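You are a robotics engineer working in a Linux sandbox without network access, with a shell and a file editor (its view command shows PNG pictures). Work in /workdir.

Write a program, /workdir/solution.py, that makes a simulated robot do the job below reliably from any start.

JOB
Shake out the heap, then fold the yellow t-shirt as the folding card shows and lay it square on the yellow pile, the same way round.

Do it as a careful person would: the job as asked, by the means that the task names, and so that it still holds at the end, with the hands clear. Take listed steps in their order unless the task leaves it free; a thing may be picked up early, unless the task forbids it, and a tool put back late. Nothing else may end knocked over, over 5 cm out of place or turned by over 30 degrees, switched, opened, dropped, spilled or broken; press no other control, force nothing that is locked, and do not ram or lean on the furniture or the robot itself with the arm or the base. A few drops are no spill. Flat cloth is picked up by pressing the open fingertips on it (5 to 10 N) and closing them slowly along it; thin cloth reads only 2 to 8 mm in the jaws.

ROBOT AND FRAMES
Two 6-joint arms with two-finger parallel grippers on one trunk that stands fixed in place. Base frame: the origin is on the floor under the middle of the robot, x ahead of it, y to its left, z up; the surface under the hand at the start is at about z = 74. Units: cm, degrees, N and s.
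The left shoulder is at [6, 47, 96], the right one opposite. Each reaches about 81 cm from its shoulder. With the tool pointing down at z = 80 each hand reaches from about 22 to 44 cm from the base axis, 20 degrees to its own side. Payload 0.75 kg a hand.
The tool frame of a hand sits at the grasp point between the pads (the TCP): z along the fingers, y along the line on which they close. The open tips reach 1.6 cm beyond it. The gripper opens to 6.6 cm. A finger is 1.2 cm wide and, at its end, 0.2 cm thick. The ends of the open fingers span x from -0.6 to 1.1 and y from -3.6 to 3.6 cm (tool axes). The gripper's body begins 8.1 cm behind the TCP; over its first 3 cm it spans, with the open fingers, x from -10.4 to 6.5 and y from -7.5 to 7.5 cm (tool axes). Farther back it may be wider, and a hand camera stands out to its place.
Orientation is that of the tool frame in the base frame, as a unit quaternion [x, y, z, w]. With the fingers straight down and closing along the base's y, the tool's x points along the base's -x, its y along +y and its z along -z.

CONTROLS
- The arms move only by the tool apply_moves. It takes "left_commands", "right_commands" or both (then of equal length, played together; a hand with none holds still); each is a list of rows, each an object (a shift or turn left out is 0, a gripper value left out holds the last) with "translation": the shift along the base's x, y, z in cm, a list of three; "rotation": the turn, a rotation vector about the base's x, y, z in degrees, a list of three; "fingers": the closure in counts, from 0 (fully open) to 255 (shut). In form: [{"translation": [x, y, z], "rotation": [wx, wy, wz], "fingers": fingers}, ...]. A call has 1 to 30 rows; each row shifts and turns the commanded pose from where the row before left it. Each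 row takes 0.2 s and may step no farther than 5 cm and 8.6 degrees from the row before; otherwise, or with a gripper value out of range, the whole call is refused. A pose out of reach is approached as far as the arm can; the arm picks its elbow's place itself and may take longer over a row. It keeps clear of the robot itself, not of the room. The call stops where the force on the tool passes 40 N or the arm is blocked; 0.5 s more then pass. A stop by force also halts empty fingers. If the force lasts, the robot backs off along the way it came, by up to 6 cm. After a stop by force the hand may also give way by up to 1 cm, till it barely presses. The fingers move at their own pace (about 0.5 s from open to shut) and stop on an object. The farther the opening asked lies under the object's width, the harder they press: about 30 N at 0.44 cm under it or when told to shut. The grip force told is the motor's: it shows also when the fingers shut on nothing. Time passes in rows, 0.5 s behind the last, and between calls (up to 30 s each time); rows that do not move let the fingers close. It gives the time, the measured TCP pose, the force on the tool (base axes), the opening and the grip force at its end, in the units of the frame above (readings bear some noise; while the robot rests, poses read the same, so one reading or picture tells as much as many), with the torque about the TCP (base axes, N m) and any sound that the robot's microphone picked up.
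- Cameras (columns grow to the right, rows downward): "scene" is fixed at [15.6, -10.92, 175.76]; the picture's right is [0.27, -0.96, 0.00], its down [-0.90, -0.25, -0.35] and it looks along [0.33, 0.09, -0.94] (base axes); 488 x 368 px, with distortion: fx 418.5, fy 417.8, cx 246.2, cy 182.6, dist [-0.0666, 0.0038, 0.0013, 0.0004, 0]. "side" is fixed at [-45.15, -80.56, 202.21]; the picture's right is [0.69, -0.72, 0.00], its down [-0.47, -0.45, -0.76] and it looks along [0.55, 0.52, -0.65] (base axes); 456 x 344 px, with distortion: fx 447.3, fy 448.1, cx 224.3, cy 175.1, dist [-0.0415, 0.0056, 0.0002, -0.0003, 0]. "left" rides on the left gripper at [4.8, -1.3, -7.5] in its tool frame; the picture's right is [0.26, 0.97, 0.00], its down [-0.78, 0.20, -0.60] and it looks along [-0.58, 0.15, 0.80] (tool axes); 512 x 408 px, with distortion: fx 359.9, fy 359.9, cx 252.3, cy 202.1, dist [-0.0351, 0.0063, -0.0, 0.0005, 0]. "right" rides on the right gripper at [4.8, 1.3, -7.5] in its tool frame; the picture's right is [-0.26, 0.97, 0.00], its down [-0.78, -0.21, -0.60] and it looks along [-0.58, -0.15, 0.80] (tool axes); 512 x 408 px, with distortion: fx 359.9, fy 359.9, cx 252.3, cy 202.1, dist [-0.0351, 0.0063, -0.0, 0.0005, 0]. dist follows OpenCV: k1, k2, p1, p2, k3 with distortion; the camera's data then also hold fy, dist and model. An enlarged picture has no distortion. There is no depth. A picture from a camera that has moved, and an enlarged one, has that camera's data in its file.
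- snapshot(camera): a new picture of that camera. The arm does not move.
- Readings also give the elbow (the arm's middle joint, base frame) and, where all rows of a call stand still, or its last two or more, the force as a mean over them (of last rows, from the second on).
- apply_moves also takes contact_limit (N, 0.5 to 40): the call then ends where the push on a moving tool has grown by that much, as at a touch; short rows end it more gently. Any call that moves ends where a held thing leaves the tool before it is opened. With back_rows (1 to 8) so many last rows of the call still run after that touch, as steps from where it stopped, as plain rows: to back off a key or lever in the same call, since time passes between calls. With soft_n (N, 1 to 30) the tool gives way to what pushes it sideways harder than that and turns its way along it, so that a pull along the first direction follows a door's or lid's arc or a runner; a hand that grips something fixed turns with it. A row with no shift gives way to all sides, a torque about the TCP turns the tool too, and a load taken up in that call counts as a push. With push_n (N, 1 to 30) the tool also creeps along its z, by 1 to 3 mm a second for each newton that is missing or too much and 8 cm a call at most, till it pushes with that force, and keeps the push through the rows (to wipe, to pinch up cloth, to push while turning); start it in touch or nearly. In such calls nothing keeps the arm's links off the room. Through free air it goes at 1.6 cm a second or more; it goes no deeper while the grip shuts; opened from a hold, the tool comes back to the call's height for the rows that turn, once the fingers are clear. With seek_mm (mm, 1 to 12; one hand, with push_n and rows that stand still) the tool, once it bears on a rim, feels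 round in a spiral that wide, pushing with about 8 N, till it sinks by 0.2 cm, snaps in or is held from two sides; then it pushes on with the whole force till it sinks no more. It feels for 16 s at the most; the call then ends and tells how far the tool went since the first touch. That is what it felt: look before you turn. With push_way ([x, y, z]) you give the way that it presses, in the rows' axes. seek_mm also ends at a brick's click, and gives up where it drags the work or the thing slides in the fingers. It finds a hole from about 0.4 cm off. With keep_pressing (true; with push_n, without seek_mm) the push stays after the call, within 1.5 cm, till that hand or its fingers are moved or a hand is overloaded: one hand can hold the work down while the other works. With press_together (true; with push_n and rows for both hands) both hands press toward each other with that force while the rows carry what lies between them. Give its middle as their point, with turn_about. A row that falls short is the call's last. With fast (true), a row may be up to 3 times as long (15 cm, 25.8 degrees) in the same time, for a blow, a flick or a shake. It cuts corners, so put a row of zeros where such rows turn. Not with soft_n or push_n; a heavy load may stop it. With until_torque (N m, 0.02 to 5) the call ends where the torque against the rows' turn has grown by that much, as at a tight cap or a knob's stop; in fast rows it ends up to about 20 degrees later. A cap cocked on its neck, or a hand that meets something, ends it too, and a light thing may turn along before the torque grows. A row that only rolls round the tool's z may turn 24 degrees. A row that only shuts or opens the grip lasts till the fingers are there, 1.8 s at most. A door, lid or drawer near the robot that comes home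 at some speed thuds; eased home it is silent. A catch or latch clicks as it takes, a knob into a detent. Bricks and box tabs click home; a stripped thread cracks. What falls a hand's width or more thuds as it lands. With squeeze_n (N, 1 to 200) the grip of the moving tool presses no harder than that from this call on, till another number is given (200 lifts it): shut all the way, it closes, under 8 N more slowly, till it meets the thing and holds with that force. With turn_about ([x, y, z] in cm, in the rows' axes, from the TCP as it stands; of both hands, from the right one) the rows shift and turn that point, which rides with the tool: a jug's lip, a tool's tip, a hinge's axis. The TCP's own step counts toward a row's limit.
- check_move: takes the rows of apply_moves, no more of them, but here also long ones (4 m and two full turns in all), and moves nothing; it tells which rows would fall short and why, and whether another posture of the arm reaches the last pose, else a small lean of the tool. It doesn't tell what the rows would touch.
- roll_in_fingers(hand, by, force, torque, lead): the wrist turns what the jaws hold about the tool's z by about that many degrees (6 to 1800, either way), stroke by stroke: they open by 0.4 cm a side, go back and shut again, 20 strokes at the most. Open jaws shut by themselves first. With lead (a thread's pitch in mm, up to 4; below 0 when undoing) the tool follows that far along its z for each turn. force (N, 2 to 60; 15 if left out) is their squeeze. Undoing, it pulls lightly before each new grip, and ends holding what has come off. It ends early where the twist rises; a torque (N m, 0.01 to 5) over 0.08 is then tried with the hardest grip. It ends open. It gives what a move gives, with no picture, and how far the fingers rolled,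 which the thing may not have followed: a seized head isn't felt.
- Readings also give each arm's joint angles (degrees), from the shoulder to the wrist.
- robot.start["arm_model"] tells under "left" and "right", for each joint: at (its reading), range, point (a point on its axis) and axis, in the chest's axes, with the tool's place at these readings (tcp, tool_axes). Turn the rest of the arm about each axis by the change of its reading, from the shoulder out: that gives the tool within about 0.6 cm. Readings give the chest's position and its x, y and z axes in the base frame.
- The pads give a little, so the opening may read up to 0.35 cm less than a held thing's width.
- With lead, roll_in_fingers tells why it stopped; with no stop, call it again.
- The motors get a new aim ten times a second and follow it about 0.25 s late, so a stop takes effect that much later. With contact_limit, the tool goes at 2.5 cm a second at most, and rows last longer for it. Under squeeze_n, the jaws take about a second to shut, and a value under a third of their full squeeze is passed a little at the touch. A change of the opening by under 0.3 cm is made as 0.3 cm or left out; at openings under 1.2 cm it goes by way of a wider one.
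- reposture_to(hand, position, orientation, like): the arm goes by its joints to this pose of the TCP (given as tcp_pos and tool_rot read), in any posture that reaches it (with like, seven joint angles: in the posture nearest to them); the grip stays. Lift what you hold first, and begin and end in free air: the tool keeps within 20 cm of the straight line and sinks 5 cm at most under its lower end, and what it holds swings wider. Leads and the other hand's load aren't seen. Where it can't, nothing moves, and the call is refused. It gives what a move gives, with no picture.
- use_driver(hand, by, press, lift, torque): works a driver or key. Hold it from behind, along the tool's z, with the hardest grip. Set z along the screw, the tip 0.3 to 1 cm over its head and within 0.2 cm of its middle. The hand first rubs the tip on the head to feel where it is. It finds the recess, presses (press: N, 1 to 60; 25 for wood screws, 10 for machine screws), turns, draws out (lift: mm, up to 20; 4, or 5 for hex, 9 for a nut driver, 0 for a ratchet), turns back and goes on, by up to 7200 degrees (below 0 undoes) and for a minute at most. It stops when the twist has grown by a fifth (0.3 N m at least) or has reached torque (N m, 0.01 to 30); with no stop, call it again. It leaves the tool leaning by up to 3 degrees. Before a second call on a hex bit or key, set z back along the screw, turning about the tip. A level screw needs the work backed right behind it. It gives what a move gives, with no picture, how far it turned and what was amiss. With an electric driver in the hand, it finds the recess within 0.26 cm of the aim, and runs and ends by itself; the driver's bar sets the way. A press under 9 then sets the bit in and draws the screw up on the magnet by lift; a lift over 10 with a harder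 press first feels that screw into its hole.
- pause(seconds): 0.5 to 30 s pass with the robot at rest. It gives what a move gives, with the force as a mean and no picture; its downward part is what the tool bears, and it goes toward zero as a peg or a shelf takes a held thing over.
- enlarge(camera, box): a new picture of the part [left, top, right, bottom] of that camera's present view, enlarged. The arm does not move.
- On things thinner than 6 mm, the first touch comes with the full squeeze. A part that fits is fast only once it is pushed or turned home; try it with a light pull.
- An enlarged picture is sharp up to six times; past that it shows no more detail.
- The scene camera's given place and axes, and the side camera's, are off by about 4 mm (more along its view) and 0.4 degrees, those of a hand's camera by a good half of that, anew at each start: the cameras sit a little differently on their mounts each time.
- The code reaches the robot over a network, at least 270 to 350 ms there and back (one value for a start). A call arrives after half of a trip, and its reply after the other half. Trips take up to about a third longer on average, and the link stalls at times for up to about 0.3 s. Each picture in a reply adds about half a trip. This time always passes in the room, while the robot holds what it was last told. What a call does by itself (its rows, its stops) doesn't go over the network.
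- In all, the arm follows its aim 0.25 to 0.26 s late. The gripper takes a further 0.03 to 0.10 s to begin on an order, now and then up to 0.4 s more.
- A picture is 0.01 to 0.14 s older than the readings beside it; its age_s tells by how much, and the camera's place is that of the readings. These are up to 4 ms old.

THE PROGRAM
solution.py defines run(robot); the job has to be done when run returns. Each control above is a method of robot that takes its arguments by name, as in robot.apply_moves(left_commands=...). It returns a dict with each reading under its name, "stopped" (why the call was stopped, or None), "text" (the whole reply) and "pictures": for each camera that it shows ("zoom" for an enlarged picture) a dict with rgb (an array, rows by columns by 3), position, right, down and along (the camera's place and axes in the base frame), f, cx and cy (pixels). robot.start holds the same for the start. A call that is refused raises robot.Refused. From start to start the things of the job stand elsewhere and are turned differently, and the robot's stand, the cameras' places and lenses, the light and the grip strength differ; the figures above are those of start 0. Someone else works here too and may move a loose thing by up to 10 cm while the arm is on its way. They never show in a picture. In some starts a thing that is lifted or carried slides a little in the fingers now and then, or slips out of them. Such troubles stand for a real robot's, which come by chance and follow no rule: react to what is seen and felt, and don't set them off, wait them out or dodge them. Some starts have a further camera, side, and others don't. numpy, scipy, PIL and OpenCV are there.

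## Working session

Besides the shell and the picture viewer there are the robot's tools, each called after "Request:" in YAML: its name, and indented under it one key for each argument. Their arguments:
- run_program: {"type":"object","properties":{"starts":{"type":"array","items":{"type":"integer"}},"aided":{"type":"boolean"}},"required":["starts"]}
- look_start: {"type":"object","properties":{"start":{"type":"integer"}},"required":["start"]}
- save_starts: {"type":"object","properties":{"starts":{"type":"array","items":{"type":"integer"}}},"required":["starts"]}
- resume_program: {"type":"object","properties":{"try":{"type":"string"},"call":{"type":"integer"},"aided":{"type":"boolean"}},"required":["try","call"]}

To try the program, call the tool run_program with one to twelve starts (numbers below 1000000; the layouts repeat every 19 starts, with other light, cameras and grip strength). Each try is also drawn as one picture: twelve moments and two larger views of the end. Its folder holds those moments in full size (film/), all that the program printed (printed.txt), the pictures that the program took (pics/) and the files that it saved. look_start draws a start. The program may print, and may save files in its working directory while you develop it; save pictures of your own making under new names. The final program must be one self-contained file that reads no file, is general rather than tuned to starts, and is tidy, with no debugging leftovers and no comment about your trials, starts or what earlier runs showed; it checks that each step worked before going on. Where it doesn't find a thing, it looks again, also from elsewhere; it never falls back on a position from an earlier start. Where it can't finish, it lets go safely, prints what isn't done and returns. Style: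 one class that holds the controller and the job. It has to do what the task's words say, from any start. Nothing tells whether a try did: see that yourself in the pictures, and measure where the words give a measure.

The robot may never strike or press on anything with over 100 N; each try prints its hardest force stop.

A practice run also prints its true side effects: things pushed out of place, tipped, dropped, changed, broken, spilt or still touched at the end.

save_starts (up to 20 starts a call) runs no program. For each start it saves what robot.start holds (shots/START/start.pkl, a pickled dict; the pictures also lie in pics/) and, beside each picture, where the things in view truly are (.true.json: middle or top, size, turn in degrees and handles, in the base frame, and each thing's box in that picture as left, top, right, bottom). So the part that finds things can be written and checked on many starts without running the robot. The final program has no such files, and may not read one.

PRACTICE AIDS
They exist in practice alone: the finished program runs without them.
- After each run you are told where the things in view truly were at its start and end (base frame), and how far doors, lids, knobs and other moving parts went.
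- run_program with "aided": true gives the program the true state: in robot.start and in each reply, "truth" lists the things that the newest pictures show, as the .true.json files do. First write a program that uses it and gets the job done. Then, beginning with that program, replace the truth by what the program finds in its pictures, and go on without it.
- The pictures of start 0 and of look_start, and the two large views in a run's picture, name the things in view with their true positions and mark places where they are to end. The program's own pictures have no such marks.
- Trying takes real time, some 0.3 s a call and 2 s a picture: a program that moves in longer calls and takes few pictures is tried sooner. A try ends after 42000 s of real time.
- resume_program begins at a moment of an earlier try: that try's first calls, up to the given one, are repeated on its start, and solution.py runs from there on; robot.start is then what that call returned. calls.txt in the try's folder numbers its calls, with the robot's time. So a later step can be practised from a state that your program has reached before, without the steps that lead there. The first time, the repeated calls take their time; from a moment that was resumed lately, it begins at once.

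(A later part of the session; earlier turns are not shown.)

View /workdir/tmp/a.png

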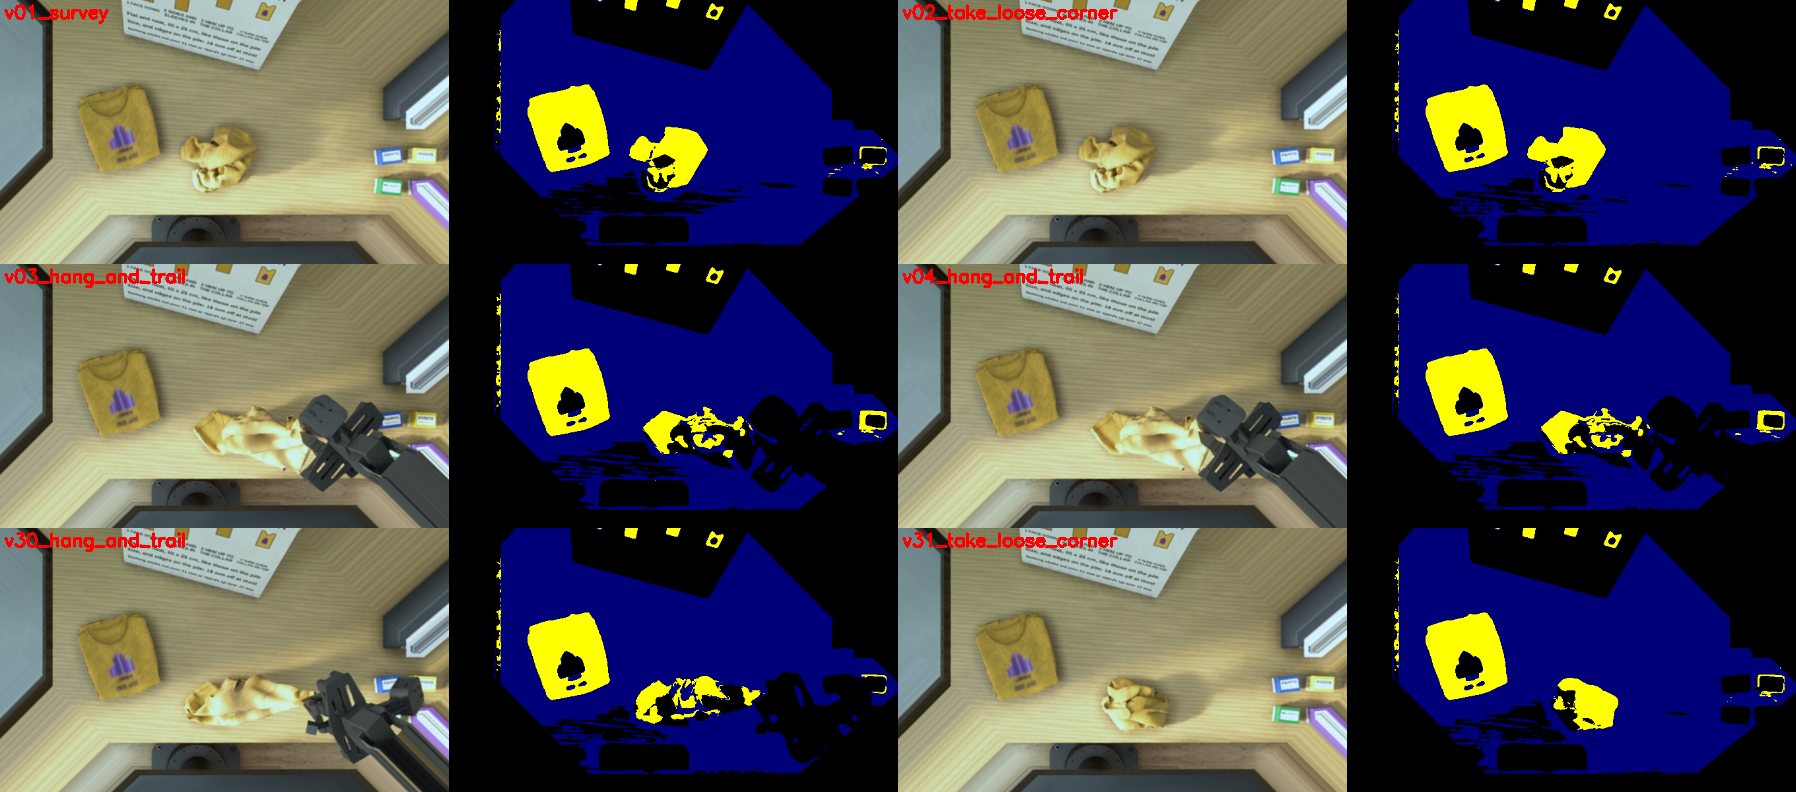

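```bash
cd /workdir; ls; wc src/*.py; cat src/a_base.py
```

```text
__pycache__
dev
pics
runs
shots
solution.py
src
start0
tmp
  517  2990 23033 src/a_base.py
  937  6204 52497 src/b_job.py
 1454  9194 75530 total
"""Shake out a t-shirt, fold it as the card shows and lay it square on its pile.

Lengths are in cm and angles in degrees. A hand's pose is six numbers: the place
of its fingertips, the lean of its fingers (a vector in the table's plane) and
its twist (the bearing of the side that faces away from its camera).
"""
from contextlib import suppress
from functools import partial
from itertools import islice, product
from types import SimpleNamespace

import cv2
import numpy as np
from scipy import ndimage
from scipy.spatial import cKDTree
from scipy.spatial.transform import Rotation
from scipy.stats import siegelslopes

HANDS = ('left', 'right')
MOST_ATTEMPTS, PATIENCE = 12, 1800
TABLE = 74.0
UP, RISE = np.eye(3)[2], np.eye(6)[2]
ROBOT_FRONT, FURTHEST, DECK_EDGE = 19.4, 70.0, (18.0, 82.0)
SHOULDER = {'left': np.array([6.0, 47.0, 96.0]), 'right': np.array([6.0, -47.0, 96.0])}
PARKED = {'left': (20, 62, 104), 'right': (20, -66, 104)}
UPPER_ARM, FOREARM, HAND, FINGERTIP = 30.6, 30.0, 21.6, 1.6
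FULL_OPENING, PLAIN_SPEED = 6.6, 4.5
FINGERS_DOWN = Rotation.from_quat([0, 1, 0, 0])
LEANS = np.array(sorted(np.arange(-60, 130.5, 0.5), key=abs))

# Likely errors: five joints of each arm, then the scene camera's place and direction.
ERROR_SIZES = np.r_[np.radians([1.5, 1.0, 1.0, 3.5, 2.0] * 2), [0.4] * 3, np.radians([0.4] * 3)]

# The flat shirt, as (across, toward the collar) from the middle between its sleeve tips.
HALF_OUTLINE = np.array([(0, 10.6), (5.8, 12.5), (14.7, 8.8), (21, 5), (26, 0),
                         (21, -7.8), (17, -7), (17, -35), (0, -35)])
OUTLINE = np.vstack([HALF_OUTLINE, HALF_OUTLINE[-2::-1] * (-1, 1)])
SLEEVE_TIP, HEM_CORNER, MID_SHOULDER = HALF_OUTLINE[4], HALF_OUTLINE[7], np.array([12, 9.9])

# A folded shirt, as (across, toward the collar) from its middle.
FOLDED_HALF = np.array([10.1, 12.2])
PRINT_SPOT = np.array([0.4, -3.1])
PILE_SKEW = -3.5
PILE_TOP = TABLE + 4.1

# Pictures are redrawn as top views on this grid.
PIXELS, FAR_LEFT, GRID_SHAPE = 5, np.array([90.0, 65.0]), (400, 680)


def expect(condition, complaint):
    if not condition:
        raise RuntimeError(complaint)


def norm(v):
    return np.linalg.norm(v, axis=-1)


def unit(v):
    return np.asarray(v, float) / np.maximum(norm(v), 1e-9)[..., None]


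def heading(angle):
    return np.stack([np.cos(np.radians(angle)), np.sin(np.radians(angle))], -1)


def bearing(v):
    return np.degrees(np.arctan2(v[1], v[0]))


def wrap(angle, period=360):
    return (angle + period / 2) % period - period / 2


def at(point, z):
    return np.array([point[0], point[1], z], float)


def axes(angle):
    """Rows: a shirt's across and collar directions, when its collar points along angle."""
    return np.array([heading(angle + 90), heading(angle)])


def place(local, frame):
    """From a shirt's own coordinates to the table's; frame is (x, y, collar bearing)."""
    return frame[:2] + np.asarray(local) @ axes(frame[2])


def local(points, frame):
    return (np.asarray(points)[..., :2] - frame[:2]) @ axes(frame[2]).T


# ---------------------------------------------------------------- arm geometry

def swing(lean):
    lean = np.asarray(lean, float)
    return Rotation.from_rotvec(np.stack([lean[..., 1], -lean[..., 0], 0 * lean[..., 0]], -1), degrees=True)


def lean_of(direction):
    return unit(direction[:2]) * np.degrees(np.arctan2(norm(direction[:2]), -direction[2]))


def orientation(pose):
    return swing(pose[3:5]) * Rotation.from_euler('z', pose[5], degrees=True) * FINGERS_DOWN


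def outward(hand, point):
    return bearing(np.asarray(point)[:2] - SHOULDER[hand][:2])


def limbs(hand, tip, direction):
    """The wrist as seen from the shoulder, and the forearm's direction."""
    wrist = tip - HAND * direction - SHOULDER[hand]
    span = norm(wrist)
    bend = np.arccos(np.clip((FOREARM ** 2 + span ** 2 - UPPER_ARM ** 2) / (2 * FOREARM * span), -1, 1))
    pitch = (np.arctan2(wrist[..., 2], norm(wrist[..., :2])) - bend)[..., None]
    return wrist, np.concatenate([unit(wrist[..., :2]) * np.cos(pitch), np.sin(pitch)], -1)


def arm_can(hand, tip, leans, stretch=57.5):
    """For each lean: the arm reaches tip, and its wrist stays bent downward."""
    direction = swing(leans).apply(-UP)
    wrist, forearm = limbs(hand, tip, direction)
    straight = (direction * forearm).sum(-1)
    downward = (np.cross(forearm, direction) * np.cross(UP, wrist)).sum(-1) > 0
    return ((norm(wrist) <= stretch) & (norm(wrist[..., :2]) > 14) & downward
            & (straight < np.cos(np.radians(15))) & (straight > -0.4))


def wrist_turn(hand, pose):
    """The angle of an arm's last joint."""
    rotation, roughly = orientation(pose), pose[5] - outward(hand, pose)
    direction = rotation.apply(UP)
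    x, y, _ = rotation.inv().apply(np.cross(limbs(hand, pose[:3], direction)[1], direction))
    return roughly + wrap(bearing((y, -x)) - roughly)


def within_reach(hand, pose):
    """The nearest pose that the arm can take: leaning first, and only then falling short."""
    pose = np.array(pose, float)
    for _ in range(200):
        away = pose[:3] - SHOULDER[hand]
        leans = pose[3:5] + LEANS[:, None] * unit(away[:2])
        for stretch in (57.5, 58.2, 58.8):
            possible = arm_can(hand, pose[:3], leans, stretch)
            if possible.any():
                pose[3:5] = leans[possible.argmax()]
                turn = wrist_turn(hand, pose)
                pose[5] += np.clip(turn, -168, 168) - turn
                return pose
        pose[:2] -= 0.25 * unit(away[:2]) * np.sign(norm(away) - 45)
    return pose


def bulk(hand, pose):
    """Balls that enclose a gripper and its forearm: their middles and radii."""
    rotation = orientation(pose)
    wrist, forearm = limbs(hand, pose[:3], rotation.apply(UP))
    gripper = pose[:3] + rotation.apply([(0, 0, -11), (0, 0, -16), (-8, 0, -11.5)])
    middles = np.vstack([gripper, SHOULDER[hand] + wrist - np.array([[0], [8], [16]]) * forearm])
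    return middles, np.array([6.3, 6.3, 3.2, 5, 4.5, 4.5])


def off_deck(pose):
    """How far a gripper stays from the deck that carries the arms."""
    parts = pose[:3] + orientation(pose).apply([(-8, 0, -11.5), (5, 0, -9.5), (0, 5, -11.2), (0, -5, -11.2), (0, 0, -18)])
    return (norm(np.maximum(parts[:, ::2] - DECK_EDGE, 0)) - (3.2, 2, 3.2, 3.2, 5)).min()


def clearance(one, other):
    return (norm(one[0][:, None] - other[0]) - one[1][:, None] - other[1]).min()


def kept_apart(poses):
    """Poses for both hands, with the grippers leaning away from each other as far as is needed."""
    poses = {hand: within_reach(hand, pose) for hand, pose in poses.items()}
    for _ in range(20):
        left, right = (bulk(hand, poses[hand]) for hand in HANDS)
        if clearance(left, right) > 1.2:
            break
        apart = unit((left[0][0] - right[0][0])[:2]) + (0, 1)
        for hand, sign in zip(HANDS, (-1, 1)):
            leaned = within_reach(hand, poses[hand] + np.r_[0, 0, 0, 2 * sign * apart, 0])
            if off_deck(leaned) > 1:
                poses[hand] = leaned
    return poses


def resampled(route, where, marks=None):
    marks = np.linspace(0, 1, len(route)) if marks is None else marks
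    return np.stack([np.interp(where, marks, column) for column in np.transpose(route)], -1)


def arc(start, end, height):
    """Poses from start to end along half an ellipse."""
    angle = np.linspace(0, np.pi, 13)[1:, None]
    return start + (end - start) * (1 - np.cos(angle)) / 2 + np.sin(angle) * height * RISE


def trailing(length, height, friction=0.7):
    """How far behind a hand the end of a cloth lies, when the hand draws it over the table at that height."""
    middle = length + friction * height
    lying = middle - np.sqrt(middle ** 2 - length ** 2 + height ** 2)
    tension = friction * lying + 1e-6
    return lying + tension * np.arcsinh((length - lying) / tension)


def error_terms(hand, tip, direction, camera):
    """How errors of the arms' joints and of the camera's mount shift a hand in the picture, and turn it."""
    wrist, forearm = limbs(hand, tip, direction)
    level = unit(np.cross(UP, wrist))
    joint_axes = np.array([UP, level, level, forearm, unit(np.cross(forearm, direction))])
    pivots = SHOULDER[hand] + np.array([0 * UP, 0 * UP, wrist - FOREARM * forearm, wrist, wrist])
    own = slice(5 * HANDS.index(hand), 5 * HANDS.index(hand) + 5)
    shift, turn = np.zeros((2, 3, len(ERROR_SIZES)))
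    shift[:, own], turn[:, own] = np.cross(joint_axes, tip - pivots).T, joint_axes.T
    ray = tip - camera
    shift[:, 10:] = np.hstack([np.eye(3), np.cross(np.eye(3), ray).T])
    return shift[:2] - np.outer(ray[:2] / ray[2], shift[2]), turn


def fit_errors(terms, measured):
    """The most plausible errors that explain the measurements; stray ones count for little."""
    terms, measured = np.array(terms) * ERROR_SIZES / 0.12, np.array(measured) / 0.12
    weight = np.ones(len(measured))
    for _ in range(10):
        errors = np.linalg.solve(terms.T * weight @ terms + np.eye(len(ERROR_SIZES)), terms.T * weight @ measured)
        weight = 1 / (1 + ((terms @ errors - measured) / 2) ** 2)
    return errors * ERROR_SIZES


# ---------------------------------------------------------------- pictures

def to_cell(points):
    return ((FAR_LEFT - np.asarray(points)[..., :2]) * PIXELS)[..., ::-1]


def from_cell(cells):
    return FAR_LEFT - np.asarray(cells)[..., ::-1] / PIXELS


GRID = from_cell(np.stack(np.meshgrid(np.arange(GRID_SHAPE[1]), np.arange(GRID_SHAPE[0])), -1))


def sample(image, points):
    cells = np.moveaxis(to_cell(points)[..., ::-1], -1, 0)
    return ndimage.map_coordinates(image.astype(np.float32), cells.reshape(2, -1), order=1).reshape(cells.shape[1:])


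def disc(radius):
    size = 2 * round(radius * PIXELS) + 1
    return cv2.getStructuringElement(cv2.MORPH_ELLIPSE, (size, size))


def grow(mask, radius):
    return cv2.dilate(mask.astype(np.uint8), disc(radius)) > 0


def shrink(mask, radius):
    return cv2.erode(mask.astype(np.uint8), disc(radius)) > 0


def depth_in(mask):
    """Distance from the mask's border: positive inside it, negative outside."""
    inside, outside = (cv2.distanceTransform(m.astype(np.uint8), cv2.DIST_L2, 5) for m in (mask, ~mask))
    return (inside - outside - np.where(mask, 0.5, -0.5)) / PIXELS


def largest(mask):
    labels, count = ndimage.label(mask)
    return labels == 1 + np.bincount(labels.ravel())[1:].argmax() if count else mask


def border(mask):
    return mask & ~ndimage.binary_erosion(mask)


def normals(mask, points):
    """The ways out of a mask at points on its border."""
    down, right = np.gradient(ndimage.gaussian_filter(depth_in(mask), 0.8 * PIXELS))
    return unit(np.stack([sample(down, points), sample(right, points)], -1))


def cloth_in(view):
    cloth = ndimage.binary_fill_holes(shrink(grow(view.yellow, 0.4), 0.4) | grow(view.purple, 0.6) & grow(view.yellow, 6))
    return cloth & (GRID[..., 0] > ROBOT_FRONT) & (GRID[..., 0] < FURTHEST)


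def project(picture, points):
    offset = np.asarray(points, float) - picture['position']
    x, y = (offset @ picture[axis] / (offset @ picture['along']) for axis in ('right', 'down'))
    if picture.get('dist') is not None:
        k1, k2, p1, p2, k3 = picture['dist']
        r2 = x * x + y * y
        gain = 1 + k1 * r2 + k2 * r2 ** 2 + k3 * r2 ** 3
        x, y = (x * gain + 2 * p1 * x * y + p2 * (r2 + 2 * x * x),
                y * gain + p1 * (r2 + 2 * y * y) + 2 * p2 * x * y)
    return np.stack([picture['f'] * x + picture['cx'], picture.get('fy', picture['f']) * y + picture['cy']], -1)


def wood_tint(green, tint, seen):
    """The table's tint at each brightness: it fades where sunlight nearly blinds the camera."""
    even = ndimage.maximum_filter(green, 7) - ndimage.minimum_filter(green, 7) < 0.13 * green
    plain = seen & even & (green > 60)
    counts = np.histogram2d(green[plain], tint[plain], [np.arange(0, 261, 4), np.arange(0.1, 0.581, 0.01)])[0]
    counts = ndimage.gaussian_filter(counts, (0.7, 1.2))
    commonest = 11 + counts[:, 11:].sum(0).argmax()
    first = counts[:, commonest].argmax()
    ridge = np.zeros(len(counts))
    for levels in (range(first, len(counts)), range(first, -1, -1)):
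        index = commonest
        for level in levels:
            lowest = max(index - 4, 0)
            near = counts[level, lowest:index + 4]
            if near.max() > 4:
                index = lowest + near.argmax()
            ridge[level] = 0.105 + 0.01 * index
    return np.interp(green, np.arange(2, 260, 4), ndimage.gaussian_filter1d(ridge, 1))


def top_view(picture, z=TABLE + 0.4):
    """The picture as seen from straight above at height z, sorted by colour."""
    points = np.dstack([GRID, np.full(GRID_SHAPE, z)])
    pixels = project(picture, points).astype(np.float32)
    ahead = unit(points - picture['position']) @ picture['along'] > 0.6
    seen = ahead & ((pixels > 1) & (pixels < np.array(picture['rgb'].shape[1::-1]) - 2)).all(-1)
    rgb = cv2.remap(picture['rgb'], pixels[..., 0], pixels[..., 1], cv2.INTER_LINEAR, borderMode=cv2.BORDER_REPLICATE)
    red, green, blue = np.moveaxis(cv2.GaussianBlur(rgb.astype(np.float32), (0, 0), 0.9) + 2, -1, 0)
    tint = np.log(green / blue)
    excess = tint - wood_tint(green, tint, seen)
    white = max(np.percentile(green[seen], 99.9), 215)
    warm = seen & (red > 0.97 * green)
    yellow = warm & (green > 30) & (excess > np.clip(0.0033 * (white - green), 0.035, 0.19))
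    wood = warm & ~yellow & (green > 45) & (excess > -0.13) & (tint > 0.14)
    plain = green[shrink(wood, 1.5) & (abs(excess) < 0.06)]
    glare = warm & (green > np.percentile(np.r_[plain, 255], 99.7) + 2) & grow(shrink(yellow, 0.3), 3)
    yellow = ndimage.binary_propagation(yellow, mask=yellow | glare)
    wood &= ~yellow
    purple = seen & (tint < -0.12) & (red > 1.1 * green)
    return SimpleNamespace(rgb=rgb, green=green, seen=seen, yellow=yellow, wood=wood, purple=purple)


def merged(first, *others):
    """One top view: where the first does not reach, the table and the cloth that the others show fill in."""
    shown = [shrink(first.seen, 0.4)] + [shrink(view.seen, 0.4) & (view.wood | view.yellow | view.purple) for view in others]
    cells = np.argmax(shown, 0), *np.indices(GRID_SHAPE)
    return SimpleNamespace(**{name: np.array([vars(view)[name] for view in (first, *others)])[cells] for name in vars(first)})


def find_fingertips(picture, tip, rotation):
    """Where an enlarged picture shows the end of the shut fingers, at the height of tip."""
    red, _, blue = np.moveaxis(cv2.GaussianBlur(picture['rgb'].astype(np.float32), (0, 0), 1.5) + 2, -1, 0)
    warmth, background = np.log(red / blue), np.percentile(red, 70)
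    darkest = red <= np.percentile(red, 5)
    grey = (abs(warmth - np.median(warmth[darkest]) - 0.05) < 0.3) & (red < 0.72 * background)
    pixels = np.argwhere(largest(ndimage.binary_opening(grey, iterations=2)))[:, ::-1]
    if len(pixels) < 200:
        return None
    origin, behind, beside = project(picture, [tip, tip - rotation.apply(UP), tip + rotation.apply([1, 0, 0])])
    basis = np.array([origin - behind, beside - origin])
    along, across = np.linalg.solve(basis.T, (pixels - origin).T)
    end = np.sort(along)[-10]
    across = across[abs(along - end + 0.5) < 0.08]
    if len(across) < 5 or not 1.05 < np.ptp(across) < 2.0:
        return None
    u, v = origin + np.array([end, (across.min() + across.max()) / 2 + 0.1]) @ basis
    ray = (np.array(picture['along']) + np.array(picture['right']) * (u - picture['cx']) / picture['f']
           + np.array(picture['down']) * (v - picture['cy']) / picture['f'])
    found = picture['position'] + ray * (tip[2] - picture['position'][2]) / ray[2]
    return found[:2] if norm(found - tip) < 4.5 else None


def find_front_edge(view):
    """The table's front edge, as its distance from the robot and the bearing of its normal.

    It is the clearest straight change of colour between the robot and the cloth.
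    """
    red, green, blue = np.moveaxis(np.log(view.rgb + 4.0), -1, 0)
    cloth = largest(shrink(view.yellow, 1))
    angles, distances, along = np.arange(-54.0, 55.0), np.arange(16, 48, 0.25), np.arange(-50.0, 50.0)
    lines = np.array([distances[:, None, None] * heading(a) + along[:, None] * heading(a + 90) for a in angles])
    wood = sample(view.wood & shrink(view.seen, 1.5) & ~grow(cloth, 2), lines)[:, 8:] > 0.5
    change = 0
    for shade, step in ((green, 0.3), (red - green, 0.05), (green - blue, 0.2)):
        values = sample(shade, lines)
        change += (np.clip((values[:, 6:-2] - values[:, 2:-6]) / step, -1, 1) * wood).sum(-1) ** 2
    distances = distances[4:-4]
    possible = (distances > ROBOT_FRONT) & (distances < (GRID[cloth] @ heading(angles).T).min(0, initial=40)[:, None])
    score = change * distances * possible * (change == ndimage.maximum_filter(change, (5, 9)))
    row, column = np.unravel_index(score.argmax(), score.shape)
    return distances[column], angles[row]


def find_folded(view, print_spot, near=None):
    """The frame of the folded shirt whose print shows in a view at its height, or None."""
    cloth = ndimage.binary_fill_holes(view.yellow | view.purple)
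    evidence = ndimage.gaussian_filter(cloth.astype(np.float32) - (~cloth & view.wood), 1.5)
    steps = np.linspace(-1, 1, 13)[:, None]
    sides = [(steps * (0.5 * sign, 8) + (9.7 * sign + 0.2, 0), (sign, 0)) for sign in (1, -1)]
    sides += [(steps * (7.5, 0) + (0, 11.6 * sign - 0.3), (0, sign)) for sign in (1, -1)]
    rim, away = np.vstack([p for p, _ in sides]), np.repeat([d for _, d in sides], len(steps), 0)
    skew = np.array([0, 0, PILE_SKEW])
    offsets = np.linspace(0.3, 2.1, 7)[:, None, None] * away
    angles = np.arange(-180, 180, 0.5) if near is None else near[2] + np.arange(-50, 50, 0.5)
    labels, count = ndimage.label(view.purple & cloth)
    best, best_score = None, 0.45
    for label in range(1, count + 1):
        spot = GRID[labels == label]
        if not 18 < len(spot) / PIXELS ** 2 < 42 or (near is not None and norm(spot.mean(0) - near[:2]) > 20):
            continue
        frames = np.array([np.r_[spot.mean(0) - print_spot @ axes(angle), angle] for angle in angles])
        contrast = sample(evidence, np.array([place([rim - offsets, rim + offsets], frame + skew) for frame in frames]))
        score = ndimage.gaussian_filter1d((contrast[:, 0] - contrast[:, 1]).mean((1, 2)) / 2, 3)
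        if score.max() > best_score:
            best, best_score = frames[score.argmax()], score.max()
    return best


def register(points, outline, frame, hold_turn=0.0):
    """Fit a frame so that the points lie on the outline. Returns it and the points' distances."""
    tree, frame = cKDTree(outline), np.array(frame, float)
    for scale in np.geomspace(4, 0.7, 60):
        own = local(points, frame)
        distance, nearest = tree.query(own)
        weight = 1 / (1 + (distance / scale) ** 2)
        weight /= weight.sum()
        here, there = own - weight @ own, outline[nearest] - weight @ outline[nearest]
        turn = np.arctan2(weight @ (here[:, 0] * there[:, 1] - here[:, 1] * there[:, 0]),
                          weight @ (here * there).sum(-1) + hold_turn)
        middle = place(weight @ own, frame)
        frame[2] += np.degrees(turn)
        frame[:2] = middle - (weight @ outline[nearest]) @ axes(frame[2])
    return frame, distance


def traced(corners, step=0.2):
    """Points all along the line through some corners."""
    return np.vstack([np.linspace(a, b, int(norm(b - a) / step) + 1, endpoint=False) for a, b in zip(corners, corners[1:])])


def furthest(points, direction):
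    """The corner of a set of points that lies furthest in a direction."""
    reach = points @ unit(direction)
    return points[reach > reach.max() - 0.25].mean(0)


def find_sleeve(shirt, where=True):
    """A sleeve that lies flat, with its tip in a region: that tip, its side of the shirt and the collar's bearing; or None."""
    depth, tips, angles = depth_in(shirt), GRID[border(shirt) & where][::3], np.arange(0, 360, 4.0)
    shape = traced(np.vstack([HALF_OUTLINE[1:7], (17, -13)]), 1.0)[3:] - SLEEVE_TIP
    best, least = None, 0.49
    for side in (1, -1):
        turns = np.array([axes(angle) * [[side], [1]] for angle in angles])
        misfit = np.minimum(abs(sample(depth, tips[:, None, None] + shape @ turns)), 2.5).mean(-1)
        misfit += sample(depth, tips[:, None] + (-8, 1) @ turns) < 2
        if misfit.min() < least:
            tip, turn = np.unravel_index(misfit.argmin(), misfit.shape)
            corner = furthest(GRID[shirt & (norm(GRID - tips[tip]) < 4)], turns[turn, 0])
            best, least = SimpleNamespace(tip=corner, side=side, collar=angles[turn]), misfit.min()
    return best


def loose_corner(shirt):
    """A sleeve's tip, or the far corner of the part that sticks out furthest, or else the cloth's right end."""
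    sleeve = find_sleeve(shirt)
    if sleeve:
        return sleeve.tip
    radius = min(5.0, 0.8 * depth_in(shirt).max())
    body = largest(grow(shrink(shirt, radius), radius))
    length = -depth_in(body) * shirt
    if length.max() < 3.2:
        return furthest(GRID[shirt], (0, -1))
    end = GRID.reshape(-1, 2)[length.argmax()]
    part = shirt & (length > 0.4 * length.max()) & (norm(GRID - end) < 9)
    return furthest(GRID[part], unit(end - GRID[body].mean(0)) + (0.9, 0))


def trailing_corner(shirt):
    """The corner that hung lowest, when the shirt has been trailed to the right."""
    return furthest(GRID[shirt], (-0.2, 1))


def free_corner(where, beyond, shirt):
    """The corner that lies free in a region, further ahead than beyond, when the shirt is draped from two others."""
    sleeve = find_sleeve(shirt, where)
    if sleeve:
        return sleeve.tip
    bluntness = cv2.filter2D(shirt.astype(np.float32), -1, disc(4) / disc(4).sum())
    bluntness[~border(shirt)] = 1
    sharpest = where & (bluntness < 0.38) & (bluntness == ndimage.minimum_filter(bluntness, 5 * PIXELS))
    return min(GRID[sharpest & (GRID[..., 0] > beyond)], key=lambda corner: corner[1],
               default=furthest(GRID[shirt & where], (1, 0.1)))


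def far_left_corner(shirt):
    return furthest(GRID[shirt], (1, 1))


def hem_lies_free(beyond, shirt):
    """Whether the shirt is draped from both its sleeves, so that all of its hem lies further ahead than beyond."""
    x, y = GRID[shirt].T
    return x.max() > beyond and np.ptp(y[abs(x - x.max() + 6) < 0.3]) > 30 and not find_sleeve(shirt)


def half_spans(frame):
    """How far a folded shirt reaches from its middle along the table's x and y."""
    return FOLDED_HALF @ abs(axes(frame[2]))


def after_push(frame, way, length, turn):
    """Where a folded shirt gets to if it is pushed along the bearing way while it turns steadily."""
    return frame + np.r_[length * heading(way + turn / 2), turn]


def pile_distance(one, other):
    return norm(one[:2] - other[:2]) + 0.12 * abs(wrap(one[2] - other[2]))
```

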